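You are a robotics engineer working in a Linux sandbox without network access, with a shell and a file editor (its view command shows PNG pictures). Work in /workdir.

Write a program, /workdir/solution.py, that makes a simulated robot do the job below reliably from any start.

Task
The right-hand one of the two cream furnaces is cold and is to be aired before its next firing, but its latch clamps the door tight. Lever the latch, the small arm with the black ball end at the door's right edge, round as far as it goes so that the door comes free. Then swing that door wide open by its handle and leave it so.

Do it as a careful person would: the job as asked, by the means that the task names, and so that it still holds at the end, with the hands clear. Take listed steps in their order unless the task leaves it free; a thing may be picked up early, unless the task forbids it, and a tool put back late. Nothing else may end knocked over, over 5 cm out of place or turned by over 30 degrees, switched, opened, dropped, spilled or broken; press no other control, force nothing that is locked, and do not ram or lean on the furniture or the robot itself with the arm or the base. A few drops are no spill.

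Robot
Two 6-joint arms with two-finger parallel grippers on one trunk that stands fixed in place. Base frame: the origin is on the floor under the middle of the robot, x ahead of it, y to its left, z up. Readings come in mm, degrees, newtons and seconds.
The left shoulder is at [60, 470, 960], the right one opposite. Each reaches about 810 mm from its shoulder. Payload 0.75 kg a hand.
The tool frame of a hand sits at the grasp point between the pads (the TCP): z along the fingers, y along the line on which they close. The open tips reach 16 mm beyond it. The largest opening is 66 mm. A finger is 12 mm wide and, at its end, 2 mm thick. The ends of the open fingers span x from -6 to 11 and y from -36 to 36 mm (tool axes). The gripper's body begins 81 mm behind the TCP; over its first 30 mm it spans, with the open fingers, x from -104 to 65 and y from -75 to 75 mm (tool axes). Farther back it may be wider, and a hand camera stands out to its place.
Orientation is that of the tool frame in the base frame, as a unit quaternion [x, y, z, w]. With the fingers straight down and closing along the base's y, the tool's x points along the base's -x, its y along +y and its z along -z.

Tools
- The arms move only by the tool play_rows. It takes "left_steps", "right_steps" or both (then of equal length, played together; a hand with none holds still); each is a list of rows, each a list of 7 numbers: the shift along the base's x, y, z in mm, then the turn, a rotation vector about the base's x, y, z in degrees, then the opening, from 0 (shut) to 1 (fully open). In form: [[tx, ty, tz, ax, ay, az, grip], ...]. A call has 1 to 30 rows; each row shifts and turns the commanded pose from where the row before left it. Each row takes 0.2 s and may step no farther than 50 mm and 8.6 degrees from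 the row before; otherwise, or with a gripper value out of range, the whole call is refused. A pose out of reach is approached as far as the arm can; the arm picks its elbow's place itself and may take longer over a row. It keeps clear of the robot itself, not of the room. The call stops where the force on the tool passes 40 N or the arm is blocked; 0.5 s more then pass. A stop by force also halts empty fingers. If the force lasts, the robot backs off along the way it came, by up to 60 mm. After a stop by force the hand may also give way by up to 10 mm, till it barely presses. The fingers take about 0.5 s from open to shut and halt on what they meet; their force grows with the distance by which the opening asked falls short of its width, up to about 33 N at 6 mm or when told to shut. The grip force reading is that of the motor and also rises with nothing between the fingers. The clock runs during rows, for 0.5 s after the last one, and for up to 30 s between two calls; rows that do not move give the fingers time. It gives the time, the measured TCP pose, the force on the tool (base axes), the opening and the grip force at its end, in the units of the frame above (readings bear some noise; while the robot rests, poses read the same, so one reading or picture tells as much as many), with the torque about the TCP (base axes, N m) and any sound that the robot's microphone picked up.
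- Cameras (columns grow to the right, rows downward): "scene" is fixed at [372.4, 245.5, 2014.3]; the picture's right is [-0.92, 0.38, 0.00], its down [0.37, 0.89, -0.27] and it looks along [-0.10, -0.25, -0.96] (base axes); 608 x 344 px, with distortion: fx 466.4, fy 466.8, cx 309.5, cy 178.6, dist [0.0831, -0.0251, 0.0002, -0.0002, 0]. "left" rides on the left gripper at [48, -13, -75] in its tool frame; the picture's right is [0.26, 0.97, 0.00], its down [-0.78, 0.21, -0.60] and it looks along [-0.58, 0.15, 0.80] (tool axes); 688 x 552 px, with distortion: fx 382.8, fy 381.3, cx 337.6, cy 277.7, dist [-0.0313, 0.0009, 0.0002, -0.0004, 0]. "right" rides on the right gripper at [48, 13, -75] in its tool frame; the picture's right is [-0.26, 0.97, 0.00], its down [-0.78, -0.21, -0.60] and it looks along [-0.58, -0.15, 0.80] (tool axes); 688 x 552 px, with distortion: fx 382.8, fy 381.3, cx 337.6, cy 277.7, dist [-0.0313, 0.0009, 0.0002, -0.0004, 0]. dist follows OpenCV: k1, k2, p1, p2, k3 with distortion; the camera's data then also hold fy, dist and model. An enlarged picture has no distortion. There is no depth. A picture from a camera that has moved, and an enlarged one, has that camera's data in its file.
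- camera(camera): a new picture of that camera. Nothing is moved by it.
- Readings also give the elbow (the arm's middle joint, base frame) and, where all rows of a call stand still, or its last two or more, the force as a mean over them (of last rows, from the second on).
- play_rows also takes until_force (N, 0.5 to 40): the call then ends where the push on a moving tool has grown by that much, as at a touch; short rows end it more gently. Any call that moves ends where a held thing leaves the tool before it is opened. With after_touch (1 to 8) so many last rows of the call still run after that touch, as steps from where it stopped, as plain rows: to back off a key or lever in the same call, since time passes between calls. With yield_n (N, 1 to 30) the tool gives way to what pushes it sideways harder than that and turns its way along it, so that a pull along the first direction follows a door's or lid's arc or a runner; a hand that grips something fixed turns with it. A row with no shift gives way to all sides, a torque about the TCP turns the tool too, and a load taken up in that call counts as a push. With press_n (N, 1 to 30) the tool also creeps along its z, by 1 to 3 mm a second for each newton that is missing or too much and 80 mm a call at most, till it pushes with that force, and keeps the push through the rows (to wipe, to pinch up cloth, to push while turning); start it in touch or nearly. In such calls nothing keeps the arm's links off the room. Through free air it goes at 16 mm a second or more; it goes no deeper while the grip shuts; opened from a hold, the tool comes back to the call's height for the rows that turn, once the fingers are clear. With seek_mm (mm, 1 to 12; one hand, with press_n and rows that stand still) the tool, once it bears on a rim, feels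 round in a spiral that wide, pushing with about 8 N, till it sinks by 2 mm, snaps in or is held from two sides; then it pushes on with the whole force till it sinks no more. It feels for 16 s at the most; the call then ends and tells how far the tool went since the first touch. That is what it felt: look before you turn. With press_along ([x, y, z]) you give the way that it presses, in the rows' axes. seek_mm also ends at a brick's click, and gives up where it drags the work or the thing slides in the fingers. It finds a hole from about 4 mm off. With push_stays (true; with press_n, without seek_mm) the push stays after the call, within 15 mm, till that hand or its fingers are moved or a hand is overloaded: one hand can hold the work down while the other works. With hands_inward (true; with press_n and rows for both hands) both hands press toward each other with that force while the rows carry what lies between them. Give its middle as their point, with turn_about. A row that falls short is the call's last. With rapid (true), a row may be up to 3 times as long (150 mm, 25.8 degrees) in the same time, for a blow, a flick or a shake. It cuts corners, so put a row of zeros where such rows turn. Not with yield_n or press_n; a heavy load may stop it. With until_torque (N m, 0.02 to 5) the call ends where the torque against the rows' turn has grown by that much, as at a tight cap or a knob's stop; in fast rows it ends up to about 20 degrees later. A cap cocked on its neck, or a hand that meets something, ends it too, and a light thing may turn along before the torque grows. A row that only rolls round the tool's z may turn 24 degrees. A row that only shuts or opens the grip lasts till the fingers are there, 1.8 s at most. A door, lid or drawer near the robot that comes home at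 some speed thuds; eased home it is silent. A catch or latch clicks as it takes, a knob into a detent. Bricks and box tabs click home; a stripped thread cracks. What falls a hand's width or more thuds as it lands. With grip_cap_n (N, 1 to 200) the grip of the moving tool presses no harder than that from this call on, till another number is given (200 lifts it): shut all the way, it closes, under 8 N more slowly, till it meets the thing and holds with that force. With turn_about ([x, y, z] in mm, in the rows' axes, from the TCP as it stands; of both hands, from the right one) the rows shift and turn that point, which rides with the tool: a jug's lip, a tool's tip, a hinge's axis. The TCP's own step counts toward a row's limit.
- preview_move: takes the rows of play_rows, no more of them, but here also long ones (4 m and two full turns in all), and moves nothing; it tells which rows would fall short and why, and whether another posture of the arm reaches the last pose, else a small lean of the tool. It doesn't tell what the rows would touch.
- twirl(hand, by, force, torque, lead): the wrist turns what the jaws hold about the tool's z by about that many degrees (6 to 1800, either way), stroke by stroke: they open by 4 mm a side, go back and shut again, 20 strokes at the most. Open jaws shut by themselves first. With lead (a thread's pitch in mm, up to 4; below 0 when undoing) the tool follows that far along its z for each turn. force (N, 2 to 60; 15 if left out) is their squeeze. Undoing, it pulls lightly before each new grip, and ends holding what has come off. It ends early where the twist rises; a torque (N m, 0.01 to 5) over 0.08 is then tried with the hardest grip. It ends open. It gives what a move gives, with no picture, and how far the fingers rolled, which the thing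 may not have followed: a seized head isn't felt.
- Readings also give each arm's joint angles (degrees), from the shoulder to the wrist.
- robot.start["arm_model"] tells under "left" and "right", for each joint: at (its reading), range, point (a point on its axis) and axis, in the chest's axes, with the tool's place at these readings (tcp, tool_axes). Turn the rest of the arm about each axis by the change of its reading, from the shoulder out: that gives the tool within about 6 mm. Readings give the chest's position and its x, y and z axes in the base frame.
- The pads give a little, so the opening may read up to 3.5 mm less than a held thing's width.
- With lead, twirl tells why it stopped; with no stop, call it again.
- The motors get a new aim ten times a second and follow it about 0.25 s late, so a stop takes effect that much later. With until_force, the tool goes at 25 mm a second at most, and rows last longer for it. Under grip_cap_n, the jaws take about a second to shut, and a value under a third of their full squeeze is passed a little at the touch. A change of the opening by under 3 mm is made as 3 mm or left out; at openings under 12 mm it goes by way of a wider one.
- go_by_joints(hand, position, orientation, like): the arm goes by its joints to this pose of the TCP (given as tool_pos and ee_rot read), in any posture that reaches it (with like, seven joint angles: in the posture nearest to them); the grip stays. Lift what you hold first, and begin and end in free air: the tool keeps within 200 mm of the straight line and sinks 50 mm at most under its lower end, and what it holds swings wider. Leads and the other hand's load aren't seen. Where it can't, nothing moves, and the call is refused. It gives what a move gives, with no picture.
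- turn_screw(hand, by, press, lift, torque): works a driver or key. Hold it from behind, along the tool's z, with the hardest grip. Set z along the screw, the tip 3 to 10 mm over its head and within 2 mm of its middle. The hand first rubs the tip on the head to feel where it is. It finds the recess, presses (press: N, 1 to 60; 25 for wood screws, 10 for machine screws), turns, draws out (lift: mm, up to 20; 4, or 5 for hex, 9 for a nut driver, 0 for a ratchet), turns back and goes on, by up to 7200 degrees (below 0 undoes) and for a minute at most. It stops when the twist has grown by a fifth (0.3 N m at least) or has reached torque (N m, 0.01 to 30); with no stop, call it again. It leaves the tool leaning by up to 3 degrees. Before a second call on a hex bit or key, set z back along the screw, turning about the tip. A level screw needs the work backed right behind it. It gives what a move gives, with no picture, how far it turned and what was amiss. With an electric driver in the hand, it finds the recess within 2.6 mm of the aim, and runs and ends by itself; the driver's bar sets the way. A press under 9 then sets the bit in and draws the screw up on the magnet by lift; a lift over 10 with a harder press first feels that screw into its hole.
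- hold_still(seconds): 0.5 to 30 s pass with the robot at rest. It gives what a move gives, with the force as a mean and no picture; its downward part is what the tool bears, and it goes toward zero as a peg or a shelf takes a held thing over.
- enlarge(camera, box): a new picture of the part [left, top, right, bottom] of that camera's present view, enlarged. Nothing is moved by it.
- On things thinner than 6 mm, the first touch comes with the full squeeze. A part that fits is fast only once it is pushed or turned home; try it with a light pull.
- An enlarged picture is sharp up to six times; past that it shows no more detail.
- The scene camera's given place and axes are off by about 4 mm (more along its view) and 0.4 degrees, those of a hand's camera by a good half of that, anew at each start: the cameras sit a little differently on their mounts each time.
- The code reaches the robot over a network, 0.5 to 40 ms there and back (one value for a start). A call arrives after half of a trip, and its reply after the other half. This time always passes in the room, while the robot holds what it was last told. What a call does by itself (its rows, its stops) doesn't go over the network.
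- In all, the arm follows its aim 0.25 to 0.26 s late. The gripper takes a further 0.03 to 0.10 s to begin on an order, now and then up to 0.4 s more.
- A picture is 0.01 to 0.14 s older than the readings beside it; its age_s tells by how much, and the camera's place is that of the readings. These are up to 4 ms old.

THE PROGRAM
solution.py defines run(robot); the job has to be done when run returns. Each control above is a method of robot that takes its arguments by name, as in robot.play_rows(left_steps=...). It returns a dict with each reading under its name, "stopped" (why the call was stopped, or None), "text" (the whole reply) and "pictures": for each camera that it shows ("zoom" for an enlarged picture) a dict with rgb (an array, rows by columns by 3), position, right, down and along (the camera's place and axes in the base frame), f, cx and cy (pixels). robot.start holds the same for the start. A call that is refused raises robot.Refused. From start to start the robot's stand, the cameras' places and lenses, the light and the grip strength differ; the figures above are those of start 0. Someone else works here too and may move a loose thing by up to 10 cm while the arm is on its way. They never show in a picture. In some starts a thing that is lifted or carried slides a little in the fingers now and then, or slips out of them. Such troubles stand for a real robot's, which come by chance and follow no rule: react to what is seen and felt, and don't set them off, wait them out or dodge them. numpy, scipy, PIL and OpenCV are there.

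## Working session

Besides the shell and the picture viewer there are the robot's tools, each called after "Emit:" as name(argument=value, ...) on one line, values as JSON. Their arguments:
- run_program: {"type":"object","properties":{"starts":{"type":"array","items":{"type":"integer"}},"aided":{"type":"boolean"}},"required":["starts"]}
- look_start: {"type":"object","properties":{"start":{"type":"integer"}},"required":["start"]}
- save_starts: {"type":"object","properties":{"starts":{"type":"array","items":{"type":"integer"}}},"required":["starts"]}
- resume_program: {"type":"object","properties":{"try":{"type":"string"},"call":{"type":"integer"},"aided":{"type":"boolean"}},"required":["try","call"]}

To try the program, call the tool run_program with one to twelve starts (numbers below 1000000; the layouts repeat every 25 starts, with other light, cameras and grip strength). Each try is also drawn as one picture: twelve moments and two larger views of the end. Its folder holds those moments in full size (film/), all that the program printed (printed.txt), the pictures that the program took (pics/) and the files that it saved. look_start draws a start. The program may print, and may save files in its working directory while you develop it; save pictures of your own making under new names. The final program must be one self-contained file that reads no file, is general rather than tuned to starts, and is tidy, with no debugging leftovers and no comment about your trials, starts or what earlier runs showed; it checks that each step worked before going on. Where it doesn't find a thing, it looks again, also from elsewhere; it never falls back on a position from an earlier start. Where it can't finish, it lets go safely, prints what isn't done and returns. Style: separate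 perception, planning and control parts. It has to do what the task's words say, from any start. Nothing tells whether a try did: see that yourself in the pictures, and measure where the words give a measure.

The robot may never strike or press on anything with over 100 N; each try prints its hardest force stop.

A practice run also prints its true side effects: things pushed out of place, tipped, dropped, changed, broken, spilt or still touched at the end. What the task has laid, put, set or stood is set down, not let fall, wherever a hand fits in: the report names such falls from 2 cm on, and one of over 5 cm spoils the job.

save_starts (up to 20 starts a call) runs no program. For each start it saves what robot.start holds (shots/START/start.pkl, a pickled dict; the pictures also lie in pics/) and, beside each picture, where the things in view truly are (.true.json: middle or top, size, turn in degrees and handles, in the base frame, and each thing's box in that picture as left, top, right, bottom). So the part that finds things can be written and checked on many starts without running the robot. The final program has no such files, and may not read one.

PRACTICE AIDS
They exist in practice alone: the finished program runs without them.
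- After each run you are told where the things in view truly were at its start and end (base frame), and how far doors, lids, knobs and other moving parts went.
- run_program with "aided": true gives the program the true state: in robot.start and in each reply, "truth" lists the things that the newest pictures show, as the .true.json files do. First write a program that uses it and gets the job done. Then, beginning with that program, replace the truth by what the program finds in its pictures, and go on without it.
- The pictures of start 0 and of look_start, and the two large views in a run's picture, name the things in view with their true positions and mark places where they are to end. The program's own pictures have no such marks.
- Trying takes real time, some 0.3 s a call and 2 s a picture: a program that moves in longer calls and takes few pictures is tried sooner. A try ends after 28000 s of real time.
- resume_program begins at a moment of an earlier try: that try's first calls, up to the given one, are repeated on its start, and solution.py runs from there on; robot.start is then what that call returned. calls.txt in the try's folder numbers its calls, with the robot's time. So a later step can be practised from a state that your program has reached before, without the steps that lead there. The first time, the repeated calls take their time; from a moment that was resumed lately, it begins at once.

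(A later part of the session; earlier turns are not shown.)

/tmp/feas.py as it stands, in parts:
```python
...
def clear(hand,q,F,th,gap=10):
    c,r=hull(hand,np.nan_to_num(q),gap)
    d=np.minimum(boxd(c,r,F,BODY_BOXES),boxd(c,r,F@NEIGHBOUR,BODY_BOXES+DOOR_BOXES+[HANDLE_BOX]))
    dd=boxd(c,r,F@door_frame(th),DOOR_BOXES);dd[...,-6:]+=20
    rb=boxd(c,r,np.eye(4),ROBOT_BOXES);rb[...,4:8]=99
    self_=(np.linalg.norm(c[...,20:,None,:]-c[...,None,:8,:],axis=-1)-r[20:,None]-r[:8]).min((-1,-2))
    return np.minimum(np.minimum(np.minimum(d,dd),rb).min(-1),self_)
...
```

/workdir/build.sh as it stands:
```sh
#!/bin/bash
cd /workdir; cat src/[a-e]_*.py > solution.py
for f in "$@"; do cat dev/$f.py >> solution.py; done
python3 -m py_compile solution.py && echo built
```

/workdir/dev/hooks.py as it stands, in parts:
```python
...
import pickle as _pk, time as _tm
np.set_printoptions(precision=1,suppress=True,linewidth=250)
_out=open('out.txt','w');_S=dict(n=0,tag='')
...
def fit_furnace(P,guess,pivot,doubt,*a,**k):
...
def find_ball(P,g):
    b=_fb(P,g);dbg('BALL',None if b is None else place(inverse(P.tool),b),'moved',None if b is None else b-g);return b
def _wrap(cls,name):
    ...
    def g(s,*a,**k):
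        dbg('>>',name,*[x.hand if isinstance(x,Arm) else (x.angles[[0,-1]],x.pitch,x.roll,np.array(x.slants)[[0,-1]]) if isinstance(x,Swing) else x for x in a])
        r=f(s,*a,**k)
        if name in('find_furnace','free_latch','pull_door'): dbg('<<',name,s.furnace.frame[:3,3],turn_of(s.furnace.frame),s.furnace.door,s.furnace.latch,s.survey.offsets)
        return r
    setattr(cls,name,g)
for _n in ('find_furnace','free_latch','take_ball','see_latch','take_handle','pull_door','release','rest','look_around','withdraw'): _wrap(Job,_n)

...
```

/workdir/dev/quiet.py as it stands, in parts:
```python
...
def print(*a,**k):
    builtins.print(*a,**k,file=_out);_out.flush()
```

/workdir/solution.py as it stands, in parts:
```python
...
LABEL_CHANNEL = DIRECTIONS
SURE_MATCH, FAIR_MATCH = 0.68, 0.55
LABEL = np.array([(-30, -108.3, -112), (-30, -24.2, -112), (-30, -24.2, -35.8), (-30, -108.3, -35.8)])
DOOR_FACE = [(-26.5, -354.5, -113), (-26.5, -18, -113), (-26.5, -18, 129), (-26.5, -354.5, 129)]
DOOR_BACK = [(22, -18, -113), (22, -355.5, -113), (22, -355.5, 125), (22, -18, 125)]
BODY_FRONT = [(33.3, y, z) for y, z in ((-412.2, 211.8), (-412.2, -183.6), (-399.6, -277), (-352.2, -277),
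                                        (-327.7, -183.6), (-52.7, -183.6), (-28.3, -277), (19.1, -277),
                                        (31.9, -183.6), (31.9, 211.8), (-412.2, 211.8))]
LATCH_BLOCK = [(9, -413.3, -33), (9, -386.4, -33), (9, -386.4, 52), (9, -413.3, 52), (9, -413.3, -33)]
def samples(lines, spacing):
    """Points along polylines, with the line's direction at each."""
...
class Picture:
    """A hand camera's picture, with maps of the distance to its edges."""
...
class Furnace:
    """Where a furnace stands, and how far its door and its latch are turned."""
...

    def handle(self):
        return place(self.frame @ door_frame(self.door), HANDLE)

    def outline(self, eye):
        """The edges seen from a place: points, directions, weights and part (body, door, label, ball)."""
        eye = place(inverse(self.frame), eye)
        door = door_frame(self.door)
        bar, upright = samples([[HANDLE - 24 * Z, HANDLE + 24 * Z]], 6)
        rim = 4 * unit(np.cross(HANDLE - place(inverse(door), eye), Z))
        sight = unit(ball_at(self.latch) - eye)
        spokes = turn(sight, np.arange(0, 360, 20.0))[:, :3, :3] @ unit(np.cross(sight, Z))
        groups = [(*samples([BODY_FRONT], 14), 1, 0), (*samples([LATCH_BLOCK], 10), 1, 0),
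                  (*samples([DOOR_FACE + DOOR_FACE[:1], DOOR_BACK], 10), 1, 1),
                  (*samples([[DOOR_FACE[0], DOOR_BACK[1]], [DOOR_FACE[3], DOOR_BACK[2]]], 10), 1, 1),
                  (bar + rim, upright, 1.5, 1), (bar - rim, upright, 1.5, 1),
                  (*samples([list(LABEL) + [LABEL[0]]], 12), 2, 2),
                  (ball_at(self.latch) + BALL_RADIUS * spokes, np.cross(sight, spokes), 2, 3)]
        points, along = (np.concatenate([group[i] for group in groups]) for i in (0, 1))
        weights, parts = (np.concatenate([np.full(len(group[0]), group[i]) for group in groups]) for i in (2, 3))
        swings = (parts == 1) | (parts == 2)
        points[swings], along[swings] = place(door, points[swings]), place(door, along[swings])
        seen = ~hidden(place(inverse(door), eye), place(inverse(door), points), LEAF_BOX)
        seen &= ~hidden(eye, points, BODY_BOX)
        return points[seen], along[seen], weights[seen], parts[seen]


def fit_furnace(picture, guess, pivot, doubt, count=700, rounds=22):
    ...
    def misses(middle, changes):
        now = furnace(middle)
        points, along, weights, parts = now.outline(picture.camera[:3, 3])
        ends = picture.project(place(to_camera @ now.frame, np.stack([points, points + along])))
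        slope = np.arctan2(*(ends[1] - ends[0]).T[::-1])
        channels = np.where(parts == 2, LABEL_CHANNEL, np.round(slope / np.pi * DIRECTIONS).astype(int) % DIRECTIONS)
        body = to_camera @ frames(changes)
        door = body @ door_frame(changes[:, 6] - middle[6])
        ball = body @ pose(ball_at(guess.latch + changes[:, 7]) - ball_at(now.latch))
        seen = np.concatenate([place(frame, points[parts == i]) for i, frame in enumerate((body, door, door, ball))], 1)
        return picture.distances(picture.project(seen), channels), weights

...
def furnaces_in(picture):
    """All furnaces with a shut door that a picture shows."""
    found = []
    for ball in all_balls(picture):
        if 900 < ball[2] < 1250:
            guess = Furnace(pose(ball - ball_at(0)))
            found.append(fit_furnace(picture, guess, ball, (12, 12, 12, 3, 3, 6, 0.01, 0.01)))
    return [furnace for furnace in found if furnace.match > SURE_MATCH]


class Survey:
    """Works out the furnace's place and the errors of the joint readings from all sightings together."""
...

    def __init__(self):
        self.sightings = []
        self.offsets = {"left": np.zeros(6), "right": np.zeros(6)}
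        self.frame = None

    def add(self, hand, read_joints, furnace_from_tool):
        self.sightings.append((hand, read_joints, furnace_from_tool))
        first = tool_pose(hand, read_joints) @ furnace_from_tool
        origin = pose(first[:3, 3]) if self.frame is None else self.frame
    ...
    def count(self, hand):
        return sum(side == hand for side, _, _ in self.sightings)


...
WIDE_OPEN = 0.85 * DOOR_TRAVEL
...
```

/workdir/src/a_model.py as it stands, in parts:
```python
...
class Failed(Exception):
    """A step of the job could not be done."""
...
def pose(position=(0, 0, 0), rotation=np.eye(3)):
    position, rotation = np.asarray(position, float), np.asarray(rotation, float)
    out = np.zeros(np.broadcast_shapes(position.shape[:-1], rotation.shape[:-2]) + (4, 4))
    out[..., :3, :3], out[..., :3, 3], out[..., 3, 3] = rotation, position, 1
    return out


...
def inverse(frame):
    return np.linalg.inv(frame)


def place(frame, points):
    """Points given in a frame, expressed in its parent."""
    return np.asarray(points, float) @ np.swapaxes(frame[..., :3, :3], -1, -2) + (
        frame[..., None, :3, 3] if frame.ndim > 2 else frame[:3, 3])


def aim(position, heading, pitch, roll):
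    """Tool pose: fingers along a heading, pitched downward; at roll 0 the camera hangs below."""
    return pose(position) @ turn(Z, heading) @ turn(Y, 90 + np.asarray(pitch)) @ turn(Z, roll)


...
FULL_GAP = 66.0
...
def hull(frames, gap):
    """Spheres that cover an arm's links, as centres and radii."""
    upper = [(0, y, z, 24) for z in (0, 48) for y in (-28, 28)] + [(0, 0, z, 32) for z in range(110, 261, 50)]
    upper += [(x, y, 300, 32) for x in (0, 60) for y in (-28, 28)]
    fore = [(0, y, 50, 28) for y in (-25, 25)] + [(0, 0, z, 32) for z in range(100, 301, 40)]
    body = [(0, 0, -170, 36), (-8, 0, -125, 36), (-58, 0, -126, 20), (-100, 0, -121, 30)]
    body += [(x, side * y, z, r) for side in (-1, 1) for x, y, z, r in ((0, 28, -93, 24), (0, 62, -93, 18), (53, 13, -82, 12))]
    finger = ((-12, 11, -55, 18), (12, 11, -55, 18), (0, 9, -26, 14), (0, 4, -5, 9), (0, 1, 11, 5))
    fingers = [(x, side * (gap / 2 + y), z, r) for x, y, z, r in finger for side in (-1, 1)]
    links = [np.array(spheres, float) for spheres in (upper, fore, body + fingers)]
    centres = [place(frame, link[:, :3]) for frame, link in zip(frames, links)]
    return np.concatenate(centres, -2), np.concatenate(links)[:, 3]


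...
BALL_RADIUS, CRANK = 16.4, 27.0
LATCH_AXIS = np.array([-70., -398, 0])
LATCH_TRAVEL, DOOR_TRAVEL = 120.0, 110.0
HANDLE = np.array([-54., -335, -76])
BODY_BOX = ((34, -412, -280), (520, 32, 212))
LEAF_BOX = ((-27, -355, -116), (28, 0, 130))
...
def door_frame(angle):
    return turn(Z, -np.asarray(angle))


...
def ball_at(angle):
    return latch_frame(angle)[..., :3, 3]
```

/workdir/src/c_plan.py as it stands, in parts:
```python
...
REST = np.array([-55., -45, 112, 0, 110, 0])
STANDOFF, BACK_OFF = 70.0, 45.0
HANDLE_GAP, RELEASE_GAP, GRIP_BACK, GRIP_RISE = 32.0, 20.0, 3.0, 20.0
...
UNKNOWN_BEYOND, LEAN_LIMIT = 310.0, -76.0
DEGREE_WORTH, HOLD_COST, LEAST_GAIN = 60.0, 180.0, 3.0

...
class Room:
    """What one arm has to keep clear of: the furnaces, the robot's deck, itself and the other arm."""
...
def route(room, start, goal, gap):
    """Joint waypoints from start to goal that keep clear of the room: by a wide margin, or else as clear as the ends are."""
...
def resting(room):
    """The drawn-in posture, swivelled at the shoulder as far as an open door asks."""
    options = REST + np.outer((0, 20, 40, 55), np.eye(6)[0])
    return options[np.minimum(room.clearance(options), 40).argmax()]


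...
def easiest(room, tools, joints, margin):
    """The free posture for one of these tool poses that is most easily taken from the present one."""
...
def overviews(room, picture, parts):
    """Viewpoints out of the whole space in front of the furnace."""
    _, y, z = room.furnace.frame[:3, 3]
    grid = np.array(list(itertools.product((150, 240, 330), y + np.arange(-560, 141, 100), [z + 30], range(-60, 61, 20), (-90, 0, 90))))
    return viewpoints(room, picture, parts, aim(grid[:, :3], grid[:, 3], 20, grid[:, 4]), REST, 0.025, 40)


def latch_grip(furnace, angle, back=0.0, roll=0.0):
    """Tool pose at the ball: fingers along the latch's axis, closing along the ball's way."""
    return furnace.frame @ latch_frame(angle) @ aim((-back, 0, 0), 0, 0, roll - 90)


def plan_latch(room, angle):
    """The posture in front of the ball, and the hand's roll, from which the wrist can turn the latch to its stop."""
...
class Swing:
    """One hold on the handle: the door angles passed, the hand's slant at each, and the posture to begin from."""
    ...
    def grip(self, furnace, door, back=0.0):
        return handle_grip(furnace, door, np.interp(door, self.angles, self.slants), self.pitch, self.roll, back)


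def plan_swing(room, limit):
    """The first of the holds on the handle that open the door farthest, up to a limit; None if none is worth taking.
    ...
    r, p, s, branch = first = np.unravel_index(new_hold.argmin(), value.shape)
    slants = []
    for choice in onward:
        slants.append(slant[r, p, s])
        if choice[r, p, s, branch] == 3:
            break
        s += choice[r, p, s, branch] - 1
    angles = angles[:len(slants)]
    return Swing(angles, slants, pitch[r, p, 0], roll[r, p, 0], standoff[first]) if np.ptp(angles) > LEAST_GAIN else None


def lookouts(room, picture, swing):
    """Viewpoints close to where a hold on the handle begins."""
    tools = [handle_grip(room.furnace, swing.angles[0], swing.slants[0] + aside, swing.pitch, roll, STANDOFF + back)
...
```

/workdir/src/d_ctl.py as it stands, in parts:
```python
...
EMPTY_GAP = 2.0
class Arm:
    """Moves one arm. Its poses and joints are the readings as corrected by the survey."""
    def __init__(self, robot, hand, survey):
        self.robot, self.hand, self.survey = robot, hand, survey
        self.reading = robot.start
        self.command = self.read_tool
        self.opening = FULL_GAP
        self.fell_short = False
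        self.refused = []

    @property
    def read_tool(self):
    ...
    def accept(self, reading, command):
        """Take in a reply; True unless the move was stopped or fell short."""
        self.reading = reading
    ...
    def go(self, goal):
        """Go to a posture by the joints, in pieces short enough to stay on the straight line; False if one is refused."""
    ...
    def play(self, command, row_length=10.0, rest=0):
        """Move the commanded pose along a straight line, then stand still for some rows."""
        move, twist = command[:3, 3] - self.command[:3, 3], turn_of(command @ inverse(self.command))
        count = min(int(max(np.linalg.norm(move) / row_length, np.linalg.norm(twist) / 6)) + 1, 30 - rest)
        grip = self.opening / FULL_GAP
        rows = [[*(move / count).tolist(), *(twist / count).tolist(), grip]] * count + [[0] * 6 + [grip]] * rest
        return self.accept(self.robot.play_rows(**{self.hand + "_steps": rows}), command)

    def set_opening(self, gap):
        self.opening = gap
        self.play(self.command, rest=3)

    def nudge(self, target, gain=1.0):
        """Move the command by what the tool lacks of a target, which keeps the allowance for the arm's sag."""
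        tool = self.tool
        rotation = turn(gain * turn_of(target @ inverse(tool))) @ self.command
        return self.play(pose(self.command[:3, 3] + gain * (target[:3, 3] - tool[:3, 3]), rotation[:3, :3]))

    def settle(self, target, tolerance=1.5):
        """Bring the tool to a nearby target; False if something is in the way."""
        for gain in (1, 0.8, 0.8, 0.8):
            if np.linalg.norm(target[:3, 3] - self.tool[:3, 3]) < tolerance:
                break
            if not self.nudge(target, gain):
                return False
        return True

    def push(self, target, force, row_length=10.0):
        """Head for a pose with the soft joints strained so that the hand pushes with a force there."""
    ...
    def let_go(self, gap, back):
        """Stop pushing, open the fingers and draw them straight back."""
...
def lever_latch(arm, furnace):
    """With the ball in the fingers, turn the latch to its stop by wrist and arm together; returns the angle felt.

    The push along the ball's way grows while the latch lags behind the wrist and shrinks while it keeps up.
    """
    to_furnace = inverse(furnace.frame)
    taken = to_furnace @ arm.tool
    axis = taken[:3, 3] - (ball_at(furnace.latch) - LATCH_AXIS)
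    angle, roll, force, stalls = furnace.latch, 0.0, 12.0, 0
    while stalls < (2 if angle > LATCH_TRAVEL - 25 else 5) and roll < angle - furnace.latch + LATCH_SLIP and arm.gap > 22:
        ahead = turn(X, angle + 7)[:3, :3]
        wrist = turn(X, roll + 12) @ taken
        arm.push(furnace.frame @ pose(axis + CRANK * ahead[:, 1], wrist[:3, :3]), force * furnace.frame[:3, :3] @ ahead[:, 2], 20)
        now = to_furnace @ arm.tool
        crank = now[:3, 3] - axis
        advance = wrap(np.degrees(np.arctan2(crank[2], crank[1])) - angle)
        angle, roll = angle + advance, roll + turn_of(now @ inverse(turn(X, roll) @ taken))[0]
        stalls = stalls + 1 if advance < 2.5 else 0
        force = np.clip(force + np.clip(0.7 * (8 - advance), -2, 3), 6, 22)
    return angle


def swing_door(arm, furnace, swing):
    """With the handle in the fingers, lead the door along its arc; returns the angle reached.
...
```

View /tmp/m.png

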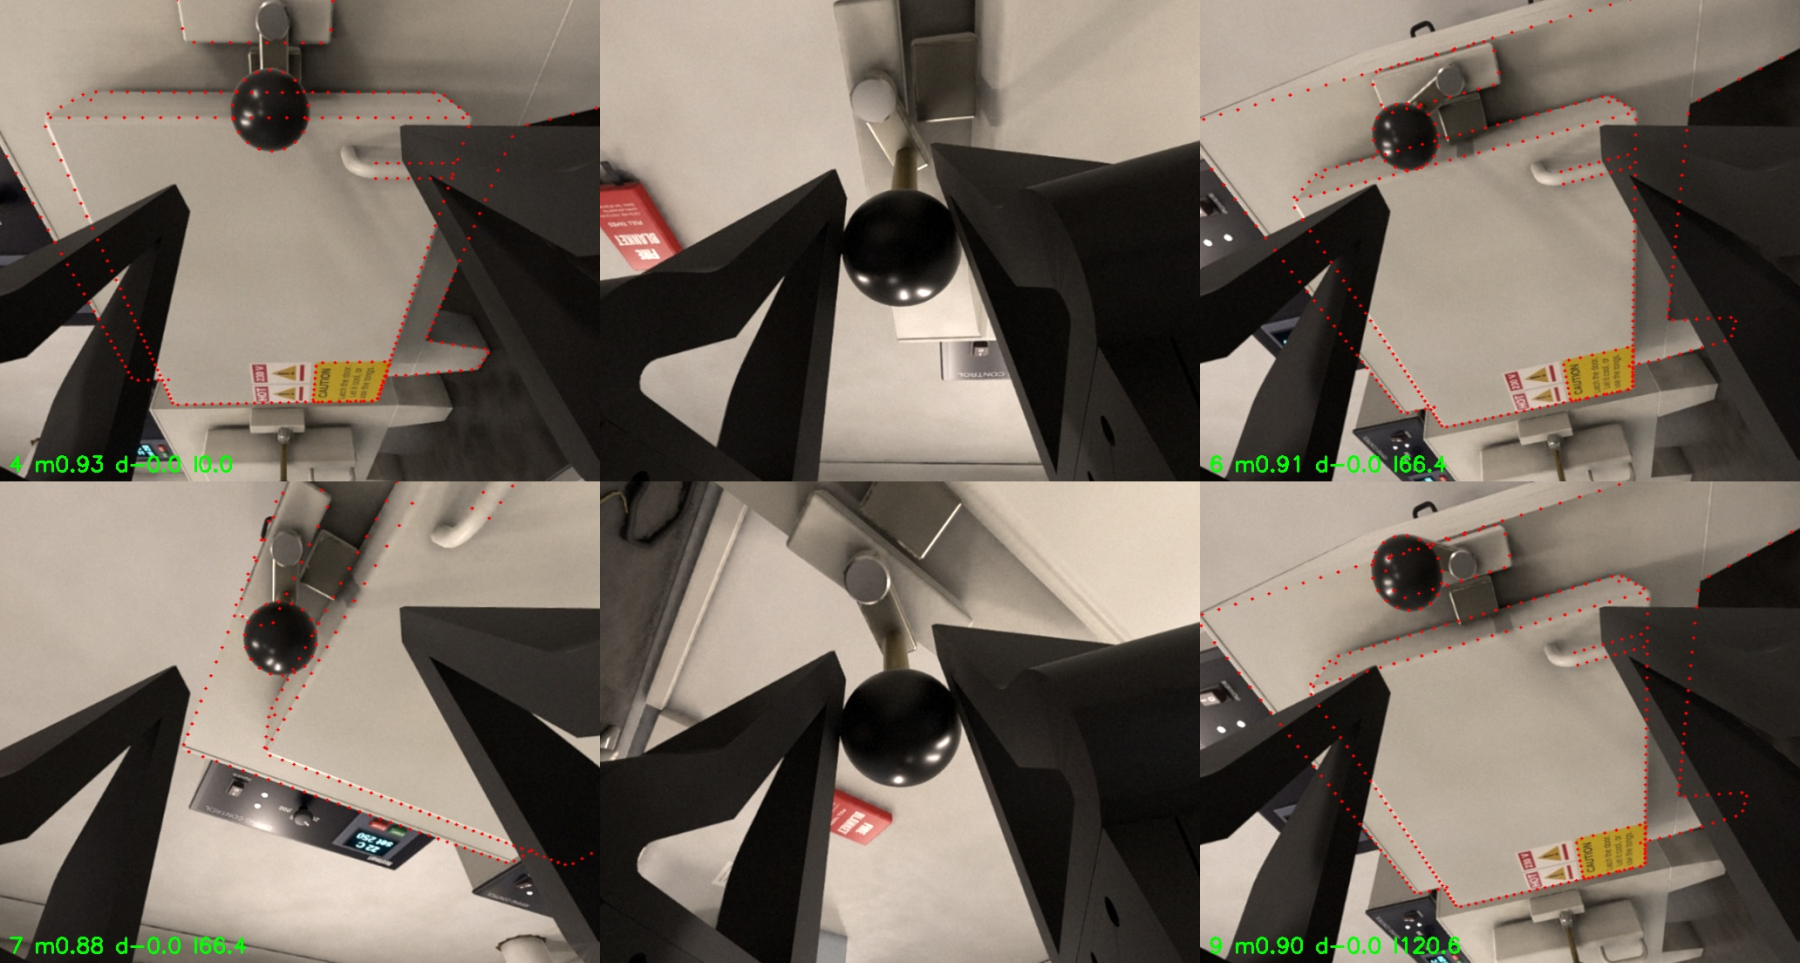

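```bash
cd /workdir && cat > src/e_job.py <<'EOF'


# ----------------------------------------------------------------------------- the job

SEARCH_POSES = [[((240, -330, 1110), -35), ((190, -270, 1110), 0)],
                [((250, -560, 1130), -45), ((220, -420, 1080), -10), ((190, -150, 1080), -10)],
                [((170, -10, 1110), 0)]]
HANDOVER = 28.0
LATCH_DONE = LATCH_TRAVEL - 6


class Job:
    """The steps of the job, each with its check by sight."""

    def __init__(self, robot):
        self.survey = Survey()
        self.left, self.right = (Arm(robot, hand, self.survey) for hand in ("left", "right"))
        self.furnace = None
        self.holding = None

    def room(self, arm):
        return Room(arm.hand, self.furnace, (self.right if arm is self.left else self.left).joints, arm.refused)

    def travel(self, arm, goal):
        for _ in range(4):
            if all(arm.go(waypoint) for waypoint in route(self.room(arm), arm.joints, goal, max(arm.opening, arm.gap))):
                return
        raise Failed(f"the {arm.hand} arm refuses to go where it is needed")

    def rest(self, arm):
        self.travel(arm, resting(self.room(arm)))
        arm.set_opening(FULL_GAP)

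    def release(self, gap, back):
        arm, self.holding = self.holding, None
        arm.let_go(gap, back)

    def note(self, arm, seen):
        """Add a sighting to the survey; returns it as seen with the arm's new corrections."""
        from_tool = inverse(arm.tool) @ seen.frame
        self.survey.add(arm.hand, arm.read_joints, from_tool)
        self.furnace = Furnace(self.survey.frame, seen.door, seen.latch)
        return Furnace(arm.tool @ from_tool, seen.door, seen.latch, seen.match)

    def look(self, arm, door_doubt=KNOWN, latch_doubt=KNOWN):
        """The furnace as this hand's camera sees it now, or None."""
        picture = arm.picture()
        place_doubt, turn_doubt = (5, 1.5) if self.survey.count(arm.hand) else (12, 3.5)
        for factor in (1, 2):
            doubt = factor * np.array([place_doubt] * 3 + [turn_doubt] * 3 + [factor * door_doubt, latch_doubt])
            seen = fit_furnace(picture, self.furnace, arm.tool[:3, 3], doubt, 700 * factor)
            if seen.match > FAIR_MATCH:
                return self.note(arm, seen) if seen.door < 1 else seen
        return None

    def look_from(self, arm, places, wanted=1, **doubts):
        """Go from viewpoint to viewpoint until enough of them have shown the furnace; returns the last sighting."""
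        for joints in places[:wanted + 3]:
            self.travel(arm, joints)
            arm.set_opening(FULL_GAP)
            seen = self.look(arm, **doubts)
            wanted -= seen is not None
            if not wanted:
                return seen
        raise Failed(f"the {arm.hand} camera does not make out the furnace")

    def look_around(self, arm, parts, wanted=1, **doubts):
        return self.look_from(arm, overviews(self.room(arm), arm.view, parts), wanted, **doubts)

    def find_furnace(self):
        """Draw both arms in, then find the right-hand furnace with the right camera."""
        self.furnace = None
        self.survey.forget()
        for arm in (self.left, self.right):
            if not (arm.go(np.concatenate([arm.joints[:1], REST[1:5], arm.joints[5:]])) and arm.go(REST)):
                self.rest(arm)
        arm, found = self.right, []
        for group in SEARCH_POSES:
            for position, heading in group:
                self.travel(arm, easiest(self.room(arm), aim(position, heading, 20, -90), arm.joints, 20))
                found += [(furnace, arm.read_joints, arm.tool) for furnace in furnaces_in(arm.picture())]
            if found:
                break
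        else:
            raise Failed("no furnace is in sight")
        rightmost = min(furnace.frame[1, 3] for furnace, _, _ in found)
        for furnace, joints, tool in found:
            if furnace.frame[1, 3] < rightmost + 200:
                self.survey.add(arm.hand, joints, inverse(tool) @ furnace.frame)
        self.furnace = Furnace(self.survey.frame)

    def furnace_is_there(self):
        """Confirm the furnace with the left camera, which also surveys that arm."""
        if self.furnace is None:
            return False
        self.look_around(self.left, ALL_PARTS, wanted=2)
        self.rest(self.left)
        return True

    def take_ball(self):
        """Centre the fingers on the ball by sight and shut them; returns the furnace as seen."""
        arm = self.right
        standoff, roll = plan_latch(self.room(arm), self.furnace.latch)
        self.travel(arm, standoff)
        seen = self.look(arm) or self.furnace
        self.holding = arm
        for back in (30, 0, 0, 0, 0, 0, 0):
            ball = find_ball(arm.picture(), seen.ball())
            if ball is not None:
                seen = Furnace(pose(ball - seen.ball()) @ seen.frame, seen.door, seen.latch)
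            if not back and (np.abs(place(inverse(arm.tool), seen.ball())) < (2, 4, 3)).all():
                break
            arm.nudge(latch_grip(seen, seen.latch, back, roll), 0.9)
        arm.set_opening(0)
        if not 27 < arm.gap < 38:
            raise Failed("the fingers miss the ball")
        return seen

    def free_latch(self):
        self.furnace.latch = lever_latch(self.right, self.take_ball())
        self.release(FULL_GAP, STANDOFF)

    def latch_is_round(self):
        """Measure the latch's angle from in front of its axis, or else from elsewhere."""
        arm = self.right
        front = self.furnace.frame @ aim(LATCH_AXIS + (-STANDOFF - 30, 10, 0), 0, 5, -90)
        self.travel(arm, easiest(self.room(arm), front, arm.joints, 15))
        seen = self.look(arm, latch_doubt=25) or self.look_around(arm, (DOOR, BALL), latch_doubt=30)
        return seen.latch > LATCH_DONE

    def take_handle(self, arm, swing):
        """Bring the fingers round the handle by sight and shut them; returns the furnace as seen."""
        seen = self.look_from(arm, lookouts(self.room(arm), arm.view, swing), door_doubt=2 if self.furnace.door > 1 else KNOWN)
        arm.set_opening(HANDLE_GAP)
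        self.travel(arm, swing.standoff)
        self.holding = arm
        if arm.settle(swing.grip(seen, seen.door, 25)) and arm.settle(swing.grip(seen, seen.door)):
            arm.set_opening(0)
        if not EMPTY_GAP < arm.gap < 16:
            raise Failed("the fingers miss the handle")
        return seen

    def pull_door(self, arm, limit):
        """Swing the door toward a limit with one hand, hold after hold, while a further hold is worth taking."""
        for _ in range(3):
            swing = plan_swing(self.room(arm), limit)
            if swing is None:
                break
            self.furnace.door = swing_door(arm, self.take_handle(arm, swing), swing)
            self.release(RELEASE_GAP, BACK_OFF)
        self.rest(arm)

    def open_door(self):
        """The right hand pulls the door ajar, and the left one swings it wide."""
        if self.furnace.door < HANDOVER / 2:
            self.pull_door(self.right, HANDOVER)
        if self.furnace.door > HANDOVER / 2:
            self.pull_door(self.left, DOOR_TRAVEL)

    def door_is_wide_open(self):
        self.furnace.door = max(self.look_around(self.right, DOOR_PARTS, door_doubt=4).door, 0)
        self.rest(self.right)
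        return self.furnace.door > WIDE_OPEN

    def withdraw(self):
        """Let go and draw the arms in, as far as that is safe."""
        try:
            if self.holding:
                self.release(min(self.holding.gap + 14, FULL_GAP), BACK_OFF)
            self.rest(self.right)
            self.rest(self.left)
        except Failed as failure:
            print(f"The arms stay where they are: {failure}.")

    def attempt(self, step):
        """Do a step and return its result; if it fails, withdraw and return None."""
        try:
            return step()
        except Failed as failure:
            print(f"Setback: {failure}.")
            self.withdraw()
            return None

    def achieve(self, step, check, tries):
        """Do a step, anew from where things stand, until its check shows that it has worked."""
        for _ in range(tries):
            self.attempt(step)
            if self.attempt(check):
                return True
        return False


def run(robot):
    job = Job(robot)
    stages = [(job.find_furnace, job.furnace_is_there, 2, "the right-hand furnace is not found"),
              (job.free_latch, job.latch_is_round, 7, "the latch is not levered round"),
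              (job.open_door, job.door_is_wide_open, 5, "the door is not swung wide open")]
    for index, (step, check, tries, _) in enumerate(stages):
        if not job.achieve(step, check, tries):
            job.withdraw()
            print(f"Not done: {', '.join(stage[-1] for stage in stages[index:])}.")
            return
    print(f"Done: the latch is at {job.furnace.latch:.0f} degrees and the door stands open at {job.furnace.door:.0f}.")
EOF
python3 - <<'EOF'
p='src/a_model.py';s=open(p).read()
s=s.replace("LATCH_TRAVEL, DOOR_TRAVEL = 120.0, 110.0\n","LATCH_TRAVEL, DOOR_TRAVEL = 120.0, 110.0\nWIDE_OPEN = 0.85 * DOOR_TRAVEL\n")
s=s.replace("upper = [(0, y, z, 24) for z in (0, 48)","upper = [(0, y, z, 28) for z in (0, 48)")
open(p,'w').write(s)

p='src/b_perc.py';s=open(p).read()
s=s.replace("BODY, DOOR, STICKER, BALL = ALL_PARTS = range(4)\nDOOR_PARTS = (DOOR, STICKER)\n","KNOWN = 0.01\nBODY, DOOR, LABEL, BALL = ALL_PARTS = range(4)\nDOOR_PARTS = (DOOR, LABEL)\n")
s=s.replace("LABEL = np.array([(-30, -108.3, -112), (-30, -24.2, -112), (-30, -24.2, -35.8), (-30, -108.3, -35.8)])","LABEL_FACE = [(-30, -108.3, -112), (-30, -24.2, -112), (-30, -24.2, -35.8), (-30, -108.3, -35.8)]")
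old=s[s.index("        groups = [(*samples([BODY_FRONT]"):s.index("        points, along = (np.concatenate([group[i]")]
new='''        groups = [(*samples([BODY_FRONT], 14), 1, BODY), (*samples([LATCH_BLOCK], 10), 1, BODY),
                  (*samples([DOOR_FACE + DOOR_FACE[:1], DOOR_BACK], 10), 1, DOOR),
                  (*samples([[DOOR_FACE[0], DOOR_BACK[1]], [DOOR_FACE[3], DOOR_BACK[2]]], 10), 1, DOOR),
                  (bar + rim, upright, 1.5, DOOR), (bar - rim, upright, 1.5, DOOR),
                  (*samples([LABEL_FACE + LABEL_FACE[:1]], 12), 2, LABEL),
                  (ball_at(self.latch) + BALL_RADIUS * spokes, np.cross(sight, spokes), 2, BALL)]
'''
s=s.replace(old,new)
s=s.replace("swings = (parts == 1) | (parts == 2)","swings = np.isin(parts, DOOR_PARTS)")
s=s.replace('"""The edges seen from a place: points, directions, weights and part (body, door, label, ball)."""','"""The edges seen from a place: points, directions, weights and the part that each belongs to."""')
s=s.replace("np.where(parts == 2, LABEL_CHANNEL","np.where(parts == LABEL, LABEL_CHANNEL")
s=s.replace("seen = np.concatenate([place(frame, points[parts == i]) for i, frame in enumerate((body, door, door, ball))], 1)","seen = np.concatenate([place(frame, points[parts == part]) for part, frame in zip(ALL_PARTS, (body, door, door, ball))], 1)")
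s=s.replace("(12, 12, 12, 3, 3, 6, 0.01, 0.01)","(12, 12, 12, 3, 3, 6, KNOWN, KNOWN)")
s=s.replace('''    def handle(self):
        return place(self.frame @ door_frame(self.door), HANDLE)

''','')
s=s.replace('''    def __init__(self):
        self.sightings = []
        self.offsets = {"left": np.zeros(6), "right": np.zeros(6)}
        self.frame = None
''','''    def __init__(self):
        self.forget()

    def forget(self):
        self.sightings = []
        self.offsets = {"left": np.zeros(6), "right": np.zeros(6)}
        self.frame = None
''')
open(p,'w').write(s)

p='src/c_plan.py';s=open(p).read()
s=s.replace("DEGREE_WORTH, HOLD_COST, LEAST_GAIN = 60.0, 180.0, 3.0","DEGREE_WORTH, HOLD_COST = 60.0, 180.0")
s=s.replace("    return Swing(angles, slants, pitch[r, p, 0], roll[r, p, 0], standoff[first]) if np.ptp(angles) > LEAST_GAIN else None",
"    worth_it = np.ptp(angles) > (6 if furnace.door > WIDE_OPEN + 1 else 2)\n    return Swing(angles, slants, pitch[r, p, 0], roll[r, p, 0], standoff[first]) if worth_it else None")
open(p,'w').write(s)

p='src/d_ctl.py';s=open(p).read()
s=s.replace('''        self.refused = []
''','''        self.refused = []
        self.view = Picture(robot.start["pictures"][hand], self.read_tool, self.tool, FULL_GAP)
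''')
s=s.replace('''        return self.accept(self.robot.play_rows(**{self.hand + "_steps": rows}), command)

    def set_opening(self, gap):
        self.opening = gap
        self.play(self.command, rest=3)
''','''        try:
            return self.accept(self.robot.play_rows(**{self.hand + "_steps": rows}), command)
        except self.robot.Refused as refusal:
            raise Failed(f"the {self.hand} arm refuses a move") from refusal

    def set_opening(self, gap):
        if gap != self.opening:
            self.opening = gap
            self.play(self.command, rest=3)
''')
s=s.replace("def settle(self, target, tolerance=1.5):","def settle(self, target):").replace("self.tool[:3, 3]) < tolerance:","self.tool[:3, 3]) < 2:")
s=s.replace('''        arm.push(furnace.frame @ pose(axis + CRANK * ahead[:, 1], wrist[:3, :3]), force * furnace.frame[:3, :3] @ ahead[:, 2], 20)
''','''        target = furnace.frame @ pose(axis + CRANK * ahead[:, 1], wrist[:3, :3])
        unhindered = arm.push(target, force * furnace.frame[:3, :3] @ ahead[:, 2], 20)
''')
s=s.replace('''        stalls = stalls + 1 if advance < 2.5 else 0
''','''        stalls = 0 if advance > 2.5 else stalls + (1 if unhindered else 2)
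''')
open(p,'w').write(s)

p='dev/hooks.py';s=open(p).read()
s=s.replace("np.set_printoptions","Furnace.handle=lambda s: place(s.frame@door_frame(s.door),HANDLE)\nnp.set_printoptions",1)
s=s.replace("('find_furnace','free_latch','take_ball','see_latch','take_handle','pull_door','release','rest','look_around','withdraw')","('furnace_is_there','free_latch','take_ball','latch_is_round','take_handle','pull_door','release','rest','look_around','withdraw','door_is_wide_open')")
s=s.replace("if name in('find_furnace','free_latch','pull_door')","if name in('furnace_is_there','latch_is_round','pull_door','door_is_wide_open')")
open(p,'w').write(s)
EOF
./build.sh hooks; python3 -m pyflakes solution.py 2>/dev/null | head; grep -n "LABEL" src/*.py | cut -c1-140
```

```text
built
src/b_perc.py:6:LABEL_CHANNEL = DIRECTIONS
src/b_perc.py:9:BODY, DOOR, LABEL, BALL = ALL_PARTS = range(4)
src/b_perc.py:10:DOOR_PARTS = (DOOR, LABEL)
src/b_perc.py:11:LABEL_FACE = [(-30, -108.3, -112), (-30, -24.2, -112), (-30, -24.2, -35.8), (-30, -108.3, -35.8)]
src/b_perc.py:188:                  (*samples([LABEL_FACE + LABEL_FACE[:1]], 12), 2, LABEL),
src/b_perc.py:218:        channels = np.where(parts == LABEL, LABEL_CHANNEL, np.round(slope / np.pi * DIRECTIONS).astype(int) % DIRECTIONS)
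```

Emit:
run_program(starts=[2,19,5,8], aided=true)

```text
start 2: the program ran to its end; ended at 225 s after 187 calls; force stops 1, the hardest at 40 N; side effects: none; picture: runs/027_start2/film.png
truly, at the start (base frame, mm): right furnace latch middle [352.0, -81.0, 1066.0], turned to -0.0 degrees (shut 0.0, open 120.0); right furnace door middle [396.0, 108.0, 1073.0], turned to 0.0 degrees (shut 0.0, open 110.0); left furnace latch middle [352.0, 453.0, 1066.0], turned to -0.0 degrees (shut 0.0, open 120.0); left furnace door middle [396.0, 642.0, 1073.0], turned to 0.0 degrees (shut 0.0, open 110.0)
truly, at the end (base frame, mm): right furnace latch middle [352.0, -114.0, 1085.0], turned to 120.0 degrees (shut 0.0, open 120.0); right furnace door middle [210.0, 319.0, 1073.0], turned to 97.3 degrees (shut 0.0, open 110.0); left furnace latch middle [352.0, 453.0, 1066.0], turned to -0.0 degrees (shut 0.0, open 120.0); left furnace door middle [396.0, 642.0, 1073.0], turned to 0.0 degrees (shut 0.0, open 110.0)
truly, parts that move: right furnace latch turns from 0 (shut) to 120 (open) degrees: -0 at the start, -0 to 120 on the way, 120 at the end; right furnace door turns from 0 (shut) to 110 (open) degrees: 0 at the start, 0 to 97.3 on the way, 97.3 at the end; left furnace latch turns from 0 (shut) to 120 (open) degrees: -0 at the start, -0 to -0 on the way, -0 at the end; left furnace door turns from 0 (shut) to 110 (open) degrees: 0 at the start, 0 to 0 on the way, 0 at the end; right furnace controller start key slides from 0 (shut) to 3 (open) mm: -0 at the start, -0 to -0 on the way, -0 at the end; right furnace controller stop key slides from 0 (shut) to 3 (open) mm: -0 at the start, -0 to -0 on the way, -0 at the end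; right furnace controller heat dial turns from 0 (shut) to 120 (open) degrees: 0 at the start, 0 to 0 on the way, 0 at the end; left furnace controller stop key slides from 0 (shut) to 3 (open) mm: -0 at the start, -0 to -0 on the way, -0 at the end
Done: the latch is at 121 degrees and the door stands open at 95.

start 19: the program ran to its end; ended at 226 s after 183 calls; force stops 1, the hardest at 40 N; side effects: none; picture: runs/027_start19/film.png
truly, at the start (base frame, mm): right furnace latch middle [352.0, -81.0, 1066.0], turned to -0.0 degrees (shut 0.0, open 120.0); right furnace door middle [396.0, 108.0, 1073.0], turned to 0.0 degrees (shut 0.0, open 110.0); right furnace controller stop key middle [481.0, 175.0, 1342.0], slid to -0.0 (shut 0.0, open 3.0); right furnace controller start key middle [481.0, 208.0, 1342.0], slid to -0.0 (shut 0.0, open 3.0); right furnace controller heat dial middle [474.0, 65.0, 1366.0], turned to 0.0 degrees (shut 0.0, open 120.0); right furnace controller power switch middle [483.0, -35.0, 1367.0], turned to 24.0 degrees (shut 0.0, open 24.0); left furnace latch middle [352.0, 453.0, 1066.0], turned to -0.0 degrees (shut 0.0, open 120.0); right furnace controller middle [644.0, 100.0, 1360.0], turned -90.0 degrees
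truly, at the end (base frame, mm): right furnace latch middle [352.0, -114.0, 1085.0], turned to 120.0 degrees (shut 0.0, open 120.0); right furnace door middle [211.0, 322.0, 1073.0], turned to 98.4 degrees (shut 0.0, open 110.0); left furnace latch middle [352.0, 453.0, 1066.0], turned to -0.0 degrees (shut 0.0, open 120.0); left furnace door middle [396.0, 642.0, 1073.0], turned to 0.0 degrees (shut 0.0, open 110.0)
truly, parts that move: right furnace latch turns from 0 (shut) to 120 (open) degrees: -0 at the start, -0 to 120 on the way, 120 at the end; right furnace door turns from 0 (shut) to 110 (open) degrees: 0 at the start, 0 to 98.5 on the way, 98.4 at the end; right furnace controller stop key slides from 0 (shut) to 3 (open) mm: -0 at the start, -0 to -0 on the way, -0 at the end; right furnace controller start key slides from 0 (shut) to 3 (open) mm: -0 at the start, -0 to -0 on the way, -0 at the end; right furnace controller heat dial turns from 0 (shut) to 120 (open) degrees: 0 at the start, 0 to 0 on the way, 0 at the end; right furnace controller power switch turns from 0 (shut) to 24 (open) degrees: 24 at the start, 24 to 24 on the way, 24 at the end; left furnace latch turns from 0 (shut) to 120 (open) degrees: -0 at the start, -0 to -0 on the way, -0 at the end; left furnace door turns from 0 (shut) to 110 (open) degrees: 0 at the start, 0 to 0 on the way, 0 at the end
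Done: the latch is at 120 degrees and the door stands open at 96.

start 5: the program ran to its end; ended at 209 s after 167 calls; force stops 0; side effects: none; picture: runs/027_start5/film.png
truly, at the start (base frame, mm): right furnace latch middle [552.0, -181.0, 1066.0], turned to -0.0 degrees (shut 0.0, open 120.0); right furnace door middle [596.0, 8.0, 1073.0], turned to 0.0 degrees (shut 0.0, open 110.0); left furnace latch middle [552.0, 353.0, 1066.0], turned to -0.0 degrees (shut 0.0, open 120.0); left furnace door middle [596.0, 542.0, 1073.0], turned to 0.0 degrees (shut 0.0, open 110.0); left furnace controller power switch middle [683.0, 399.0, 1367.0], turned to 24.0 degrees (shut 0.0, open 24.0)
truly, at the end (base frame, mm): right furnace latch middle [552.0, -214.0, 1085.0], turned to 120.0 degrees (shut 0.0, open 120.0); right furnace door middle [420.0, 259.0, 1073.0], turned to 110.0 degrees (shut 0.0, open 110.0)
truly, parts that move: right furnace latch turns from 0 (shut) to 120 (open) degrees: -0 at the start, -0 to 120 on the way, 120 at the end; right furnace door turns from 0 (shut) to 110 (open) degrees: 0 at the start, 0 to 110 on the way, 110 at the end; left furnace latch turns from 0 (shut) to 120 (open) degrees: -0 at the start, -0 to -0 on the way, -0 at the end; left furnace door turns from 0 (shut) to 110 (open) degrees: 0 at the start, 0 to 0 on the way, 0 at the end; left furnace controller power switch turns from 0 (shut) to 24 (open) degrees: 24 at the start, 24 to 24 on the way, 24 at the end; left furnace controller stop key slides from 0 (shut) to 3 (open) mm: -0 at the start, -0 to -0 on the way, -0 at the end; left furnace controller heat dial turns from 0 (shut) to 120 (open) degrees: 0 at the start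, 0 to 0 on the way, 0 at the end; left furnace controller start key slides from 0 (shut) to 3 (open) mm: -0 at the start, -0 to -0 on the way, -0 at the end
Done: the latch is at 120 degrees and the door stands open at 109.

start 8: the program ran to its end; ended at 227 s after 184 calls; force stops 0; side effects: none; picture: runs/027_start8/film.png
truly, at the start (base frame, mm): right furnace latch middle [352.0, -81.0, 1066.0], turned to -0.0 degrees (shut 0.0, open 120.0); right furnace door middle [396.0, 108.0, 1073.0], turned to 0.0 degrees (shut 0.0, open 110.0); left furnace latch middle [352.0, 453.0, 1066.0], turned to -0.0 degrees (shut 0.0, open 120.0); left furnace door middle [396.0, 642.0, 1073.0], turned to 0.0 degrees (shut 0.0, open 110.0); left furnace controller power switch middle [483.0, 499.0, 1367.0], turned to 24.0 degrees (shut 0.0, open 24.0); left furnace controller heat dial middle [474.0, 599.0, 1366.0], turned to 0.0 degrees (shut 0.0, open 120.0); left furnace controller stop key middle [481.0, 709.0, 1342.0], slid to -0.0 (shut 0.0, open 3.0); right furnace controller start key middle [481.0, 208.0, 1342.0], slid to -0.0 (shut 0.0, open 3.0); left furnace controller start key middle [481.0, 742.0, 1342.0], slid to -0.0 (shut 0.0, open 3.0); right furnace controller stop key middle [481.0, 175.0, 1342.0], slid to -0.0 (shut 0.0, open 3.0); left furnace controller middle [644.0, 634.0, 1360.0], turned -90.0 degrees
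truly, at the end (base frame, mm): right furnace latch middle [352.0, -114.0, 1085.0], turned to 120.0 degrees (shut 0.0, open 120.0); right furnace door middle [210.0, 321.0, 1073.0], turned to 97.9 degrees (shut 0.0, open 110.0); left furnace latch middle [352.0, 453.0, 1066.0], turned to -0.0 degrees (shut 0.0, open 120.0); left furnace door middle [396.0, 642.0, 1073.0], turned to 0.0 degrees (shut 0.0, open 110.0); left furnace controller power switch middle [483.0, 499.0, 1367.0], turned to 24.0 degrees (shut 0.0, open 24.0); left furnace controller heat dial middle [474.0, 599.0, 1366.0], turned to 0.0 degrees (shut 0.0, open 120.0); left furnace controller stop key middle [481.0, 709.0, 1342.0], slid to -0.0 (shut 0.0, open 3.0); left furnace controller start key middle [481.0, 742.0, 1342.0], slid to -0.0 (shut 0.0, open 3.0)
truly, parts that move: right furnace latch turns from 0 (shut) to 120 (open) degrees: -0 at the start, -0 to 120 on the way, 120 at the end; right furnace door turns from 0 (shut) to 110 (open) degrees: 0 at the start, 0 to 97.9 on the way, 97.9 at the end; left furnace latch turns from 0 (shut) to 120 (open) degrees: -0 at the start, -0 to -0 on the way, -0 at the end; left furnace door turns from 0 (shut) to 110 (open) degrees: 0 at the start, 0 to 0 on the way, 0 at the end; left furnace controller power switch turns from 0 (shut) to 24 (open) degrees: 24 at the start, 24 to 24 on the way, 24 at the end; left furnace controller heat dial turns from 0 (shut) to 120 (open) degrees: 0 at the start, 0 to 0 on the way, 0 at the end; left furnace controller stop key slides from 0 (shut) to 3 (open) mm: -0 at the start, -0 to -0 on the way, -0 at the end; right furnace controller start key slides from 0 (shut) to 3 (open) mm: -0 at the start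, -0 to -0 on the way, -0 at the end
Done: the latch is at 120 degrees and the door stands open at 96.
```

```bash
cd /workdir && cat > dev/sum.py <<'EOF'
import sys,re
for d in sys.argv[1:]:
    out=[];pg=66;pD=pL=None;push=[];
    def flush():
        if push: out.append('[%d pushes max %.0f -> L%s D%s]'%(len(push),max(push),pL,pD));push.clear()
    for l in open(d+'/out.txt'):
        m=re.match(r'FIT (\d+) match (\S+) door (\S+) latch (\S+) guess (\S+) (\S+) dhandle \[([^]]*)\]',l)
        if m:
            flush();n,ma,do,la,gd,gl,dh=m.groups();e=sum(float(x)**2 for x in dh.split())**.5
            out.append('#%s m%s e%.0f'%(n,ma[1:],e)+(' d%s(g%s)'%(do,gd) if float(gd)>1 else '')+(' l%s(g%s)'%(la,gl) if abs(float(la)-float(gl))>.15 else ''));continue
        if l.startswith('BALL None'): out.append('NOBALL')
        if l.startswith('>> take_handle'): flush();out.append('\n  hold '+re.sub(r'np.float64|array|[()\[\] ]+',' ',l[15:]).replace(' ,',',').strip().replace('  ',' '))
        if l.startswith('>> withdraw'): out.append('WITHDRAW')
        if 'TEXT' in l: out.append('SHORT')
        m=re.match(r'\s+([lr]) (push\S+)? ?t (\S+) .* gap (\S+) q .* L (\S+) D (\S+) ?(STOP.*)?',l)
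        if m:
            h,pu,t,g,L,D,st=m.groups();g=float(g)
            if pu and pu!='push0.0' or pu and push: push.append(float(pu[4:]))
            else:
                flush()
                if D!='None' and pD not in(None,'None') and abs(float(D)-float(pD))>.25: out.append('door %s>%s@%s'%(pD,D,t))
                if L!='None' and pL not in(None,'None') and abs(float(L)-float(pL))>1.5: out.append('latch %s>%s@%s'%(pL,L,t))
                if g<pg-10 and (g<17 or pg>60 and abs(g-32)<5 and float(pL or 0)<114 if pL!='None' else False): out.append('gap%.1f'%g)
            if st: out.append('STOP'+(re.search(r'at (\d+) N',st).group(1) if re.search(r'at (\d+) N',st) else st[:60]))
            pg=g
            if D!='None': pD=D
            if L!='None': pL=L
    print(d.split('/')[-1],*out)
EOF
python3 dev/sum.py runs/027_*
```

```text
027_start19 #1 m.90 e6 #2 m.87 e18 #3 m.87 e15 #4 m.91 e9 gap33.5 STOP40 [18 pushes max 22 -> L120.0 D0.0] #6 m.92 e3 l120.3(g101.5) 
  hold right  -0., 28.,  20.0,  0.0,  0., 12. #7 m.88 e2 gap7.8 [11 pushes max 7 -> L120.0 D27.1] 
  hold left  27.5, 84.1,  40.0,  0.0,  3., 42. #9 m.78 e4 d26.8(g27.5) gap7.5 [17 pushes max 3 -> L120.0 D84.5] 
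  hold left  83.6, 98.3,  55.0,  180.0,  -24., -30. #11 m.82 e3 d84.0(g83.6) door 84.5>84.1@194.8 gap7.8 [5 pushes max 3 -> L120.0 D98.5] #13 m.84 e12 d96.4(g98.2)
027_start2 #1 m.93 e54 #2 m.91 e32 #3 m.85 e19 #4 m.94 e9 gap32.0 STOPSTOP stopped in row 5 (right hand): the held thing left the  [6 pushes max 22 -> L23.0 D0.0] #6 m.89 e2 l20.7(g2.5) #7 m.89 e1 gap32.8 STOP40 [14 pushes max 22 -> L120.0 D0.0] #9 m.91 e1 l121.1(g95.6) 
  hold right  -0., 28.,  20.0,  0.0,  0., 12. #10 m.90 e2 gap7.9 [10 pushes max 7 -> L120.0 D27.0] 
  hold left  27.5, 77.2,  40.0,  0.0,  3., 3. #12 m.76 e6 d26.6(g27.5) gap7.9 [15 pushes max 3 -> L120.0 D78.0] 
  hold left  76.6, 98.2,  55.0,  180.0,  -21., -24. #14 m.85 e10 d77.7(g76.6) gap7.6 SHORT [6 pushes max 3 -> L120.0 D97.3] #16 m.87 e6 d95.2(g96.5)
027_start5 #1 m.86 e4 #2 m.87 e9 #3 m.94 e24 #4 m.61 e30 #5 m.94 e30 #6 m.87 e11 #7 m.91 e8 gap30.8 [17 pushes max 13 -> L120.0 D0.0] #9 m.91 e3 l120.1(g113.4) 
  hold right  0., 28.,  20.0,  0.0,  0., 0. #10 m.88 e2 gap7.1 [11 pushes max 3 -> L120.0 D27.6] 
  hold left  27.4, 110.,  10.0,  0.0,  0., 21. #12 m.79 e3 d27.7(g27.4) gap7.6 [30 pushes max 5 -> L120.0 D110.0] #14 m.81 e12 d109.2(g110.1)
027_start8 #1 m.90 e8 #2 m.89 e30 #3 m.88 e14 #4 m.93 e7 gap31.3 [18 pushes max 18 -> L120.0 D0.0] #6 m.91 e2 l120.0(g115.1) 
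  hold right  -0., 28.,  20.0,  0.0,  0., 12. #7 m.88 e5 gap7.6 [10 pushes max 5 -> L120.0 D27.9] 
  hold left  27.5, 84.1,  40.0,  0.0,  3., 39. #9 m.78 e3 d27.5(g27.5) door 27.9>27.2@153.0 gap7.8 [17 pushes max 3 -> L120.0 D82.9] 
  hold left  83.6, 98.3,  55.0,  180.0,  -27., -36. #11 m.79 e6 d82.8(g83.6) gap9.2 [5 pushes max 3 -> L120.0 D97.9] #13 m.94 e9 d96.3(g97.8)
```

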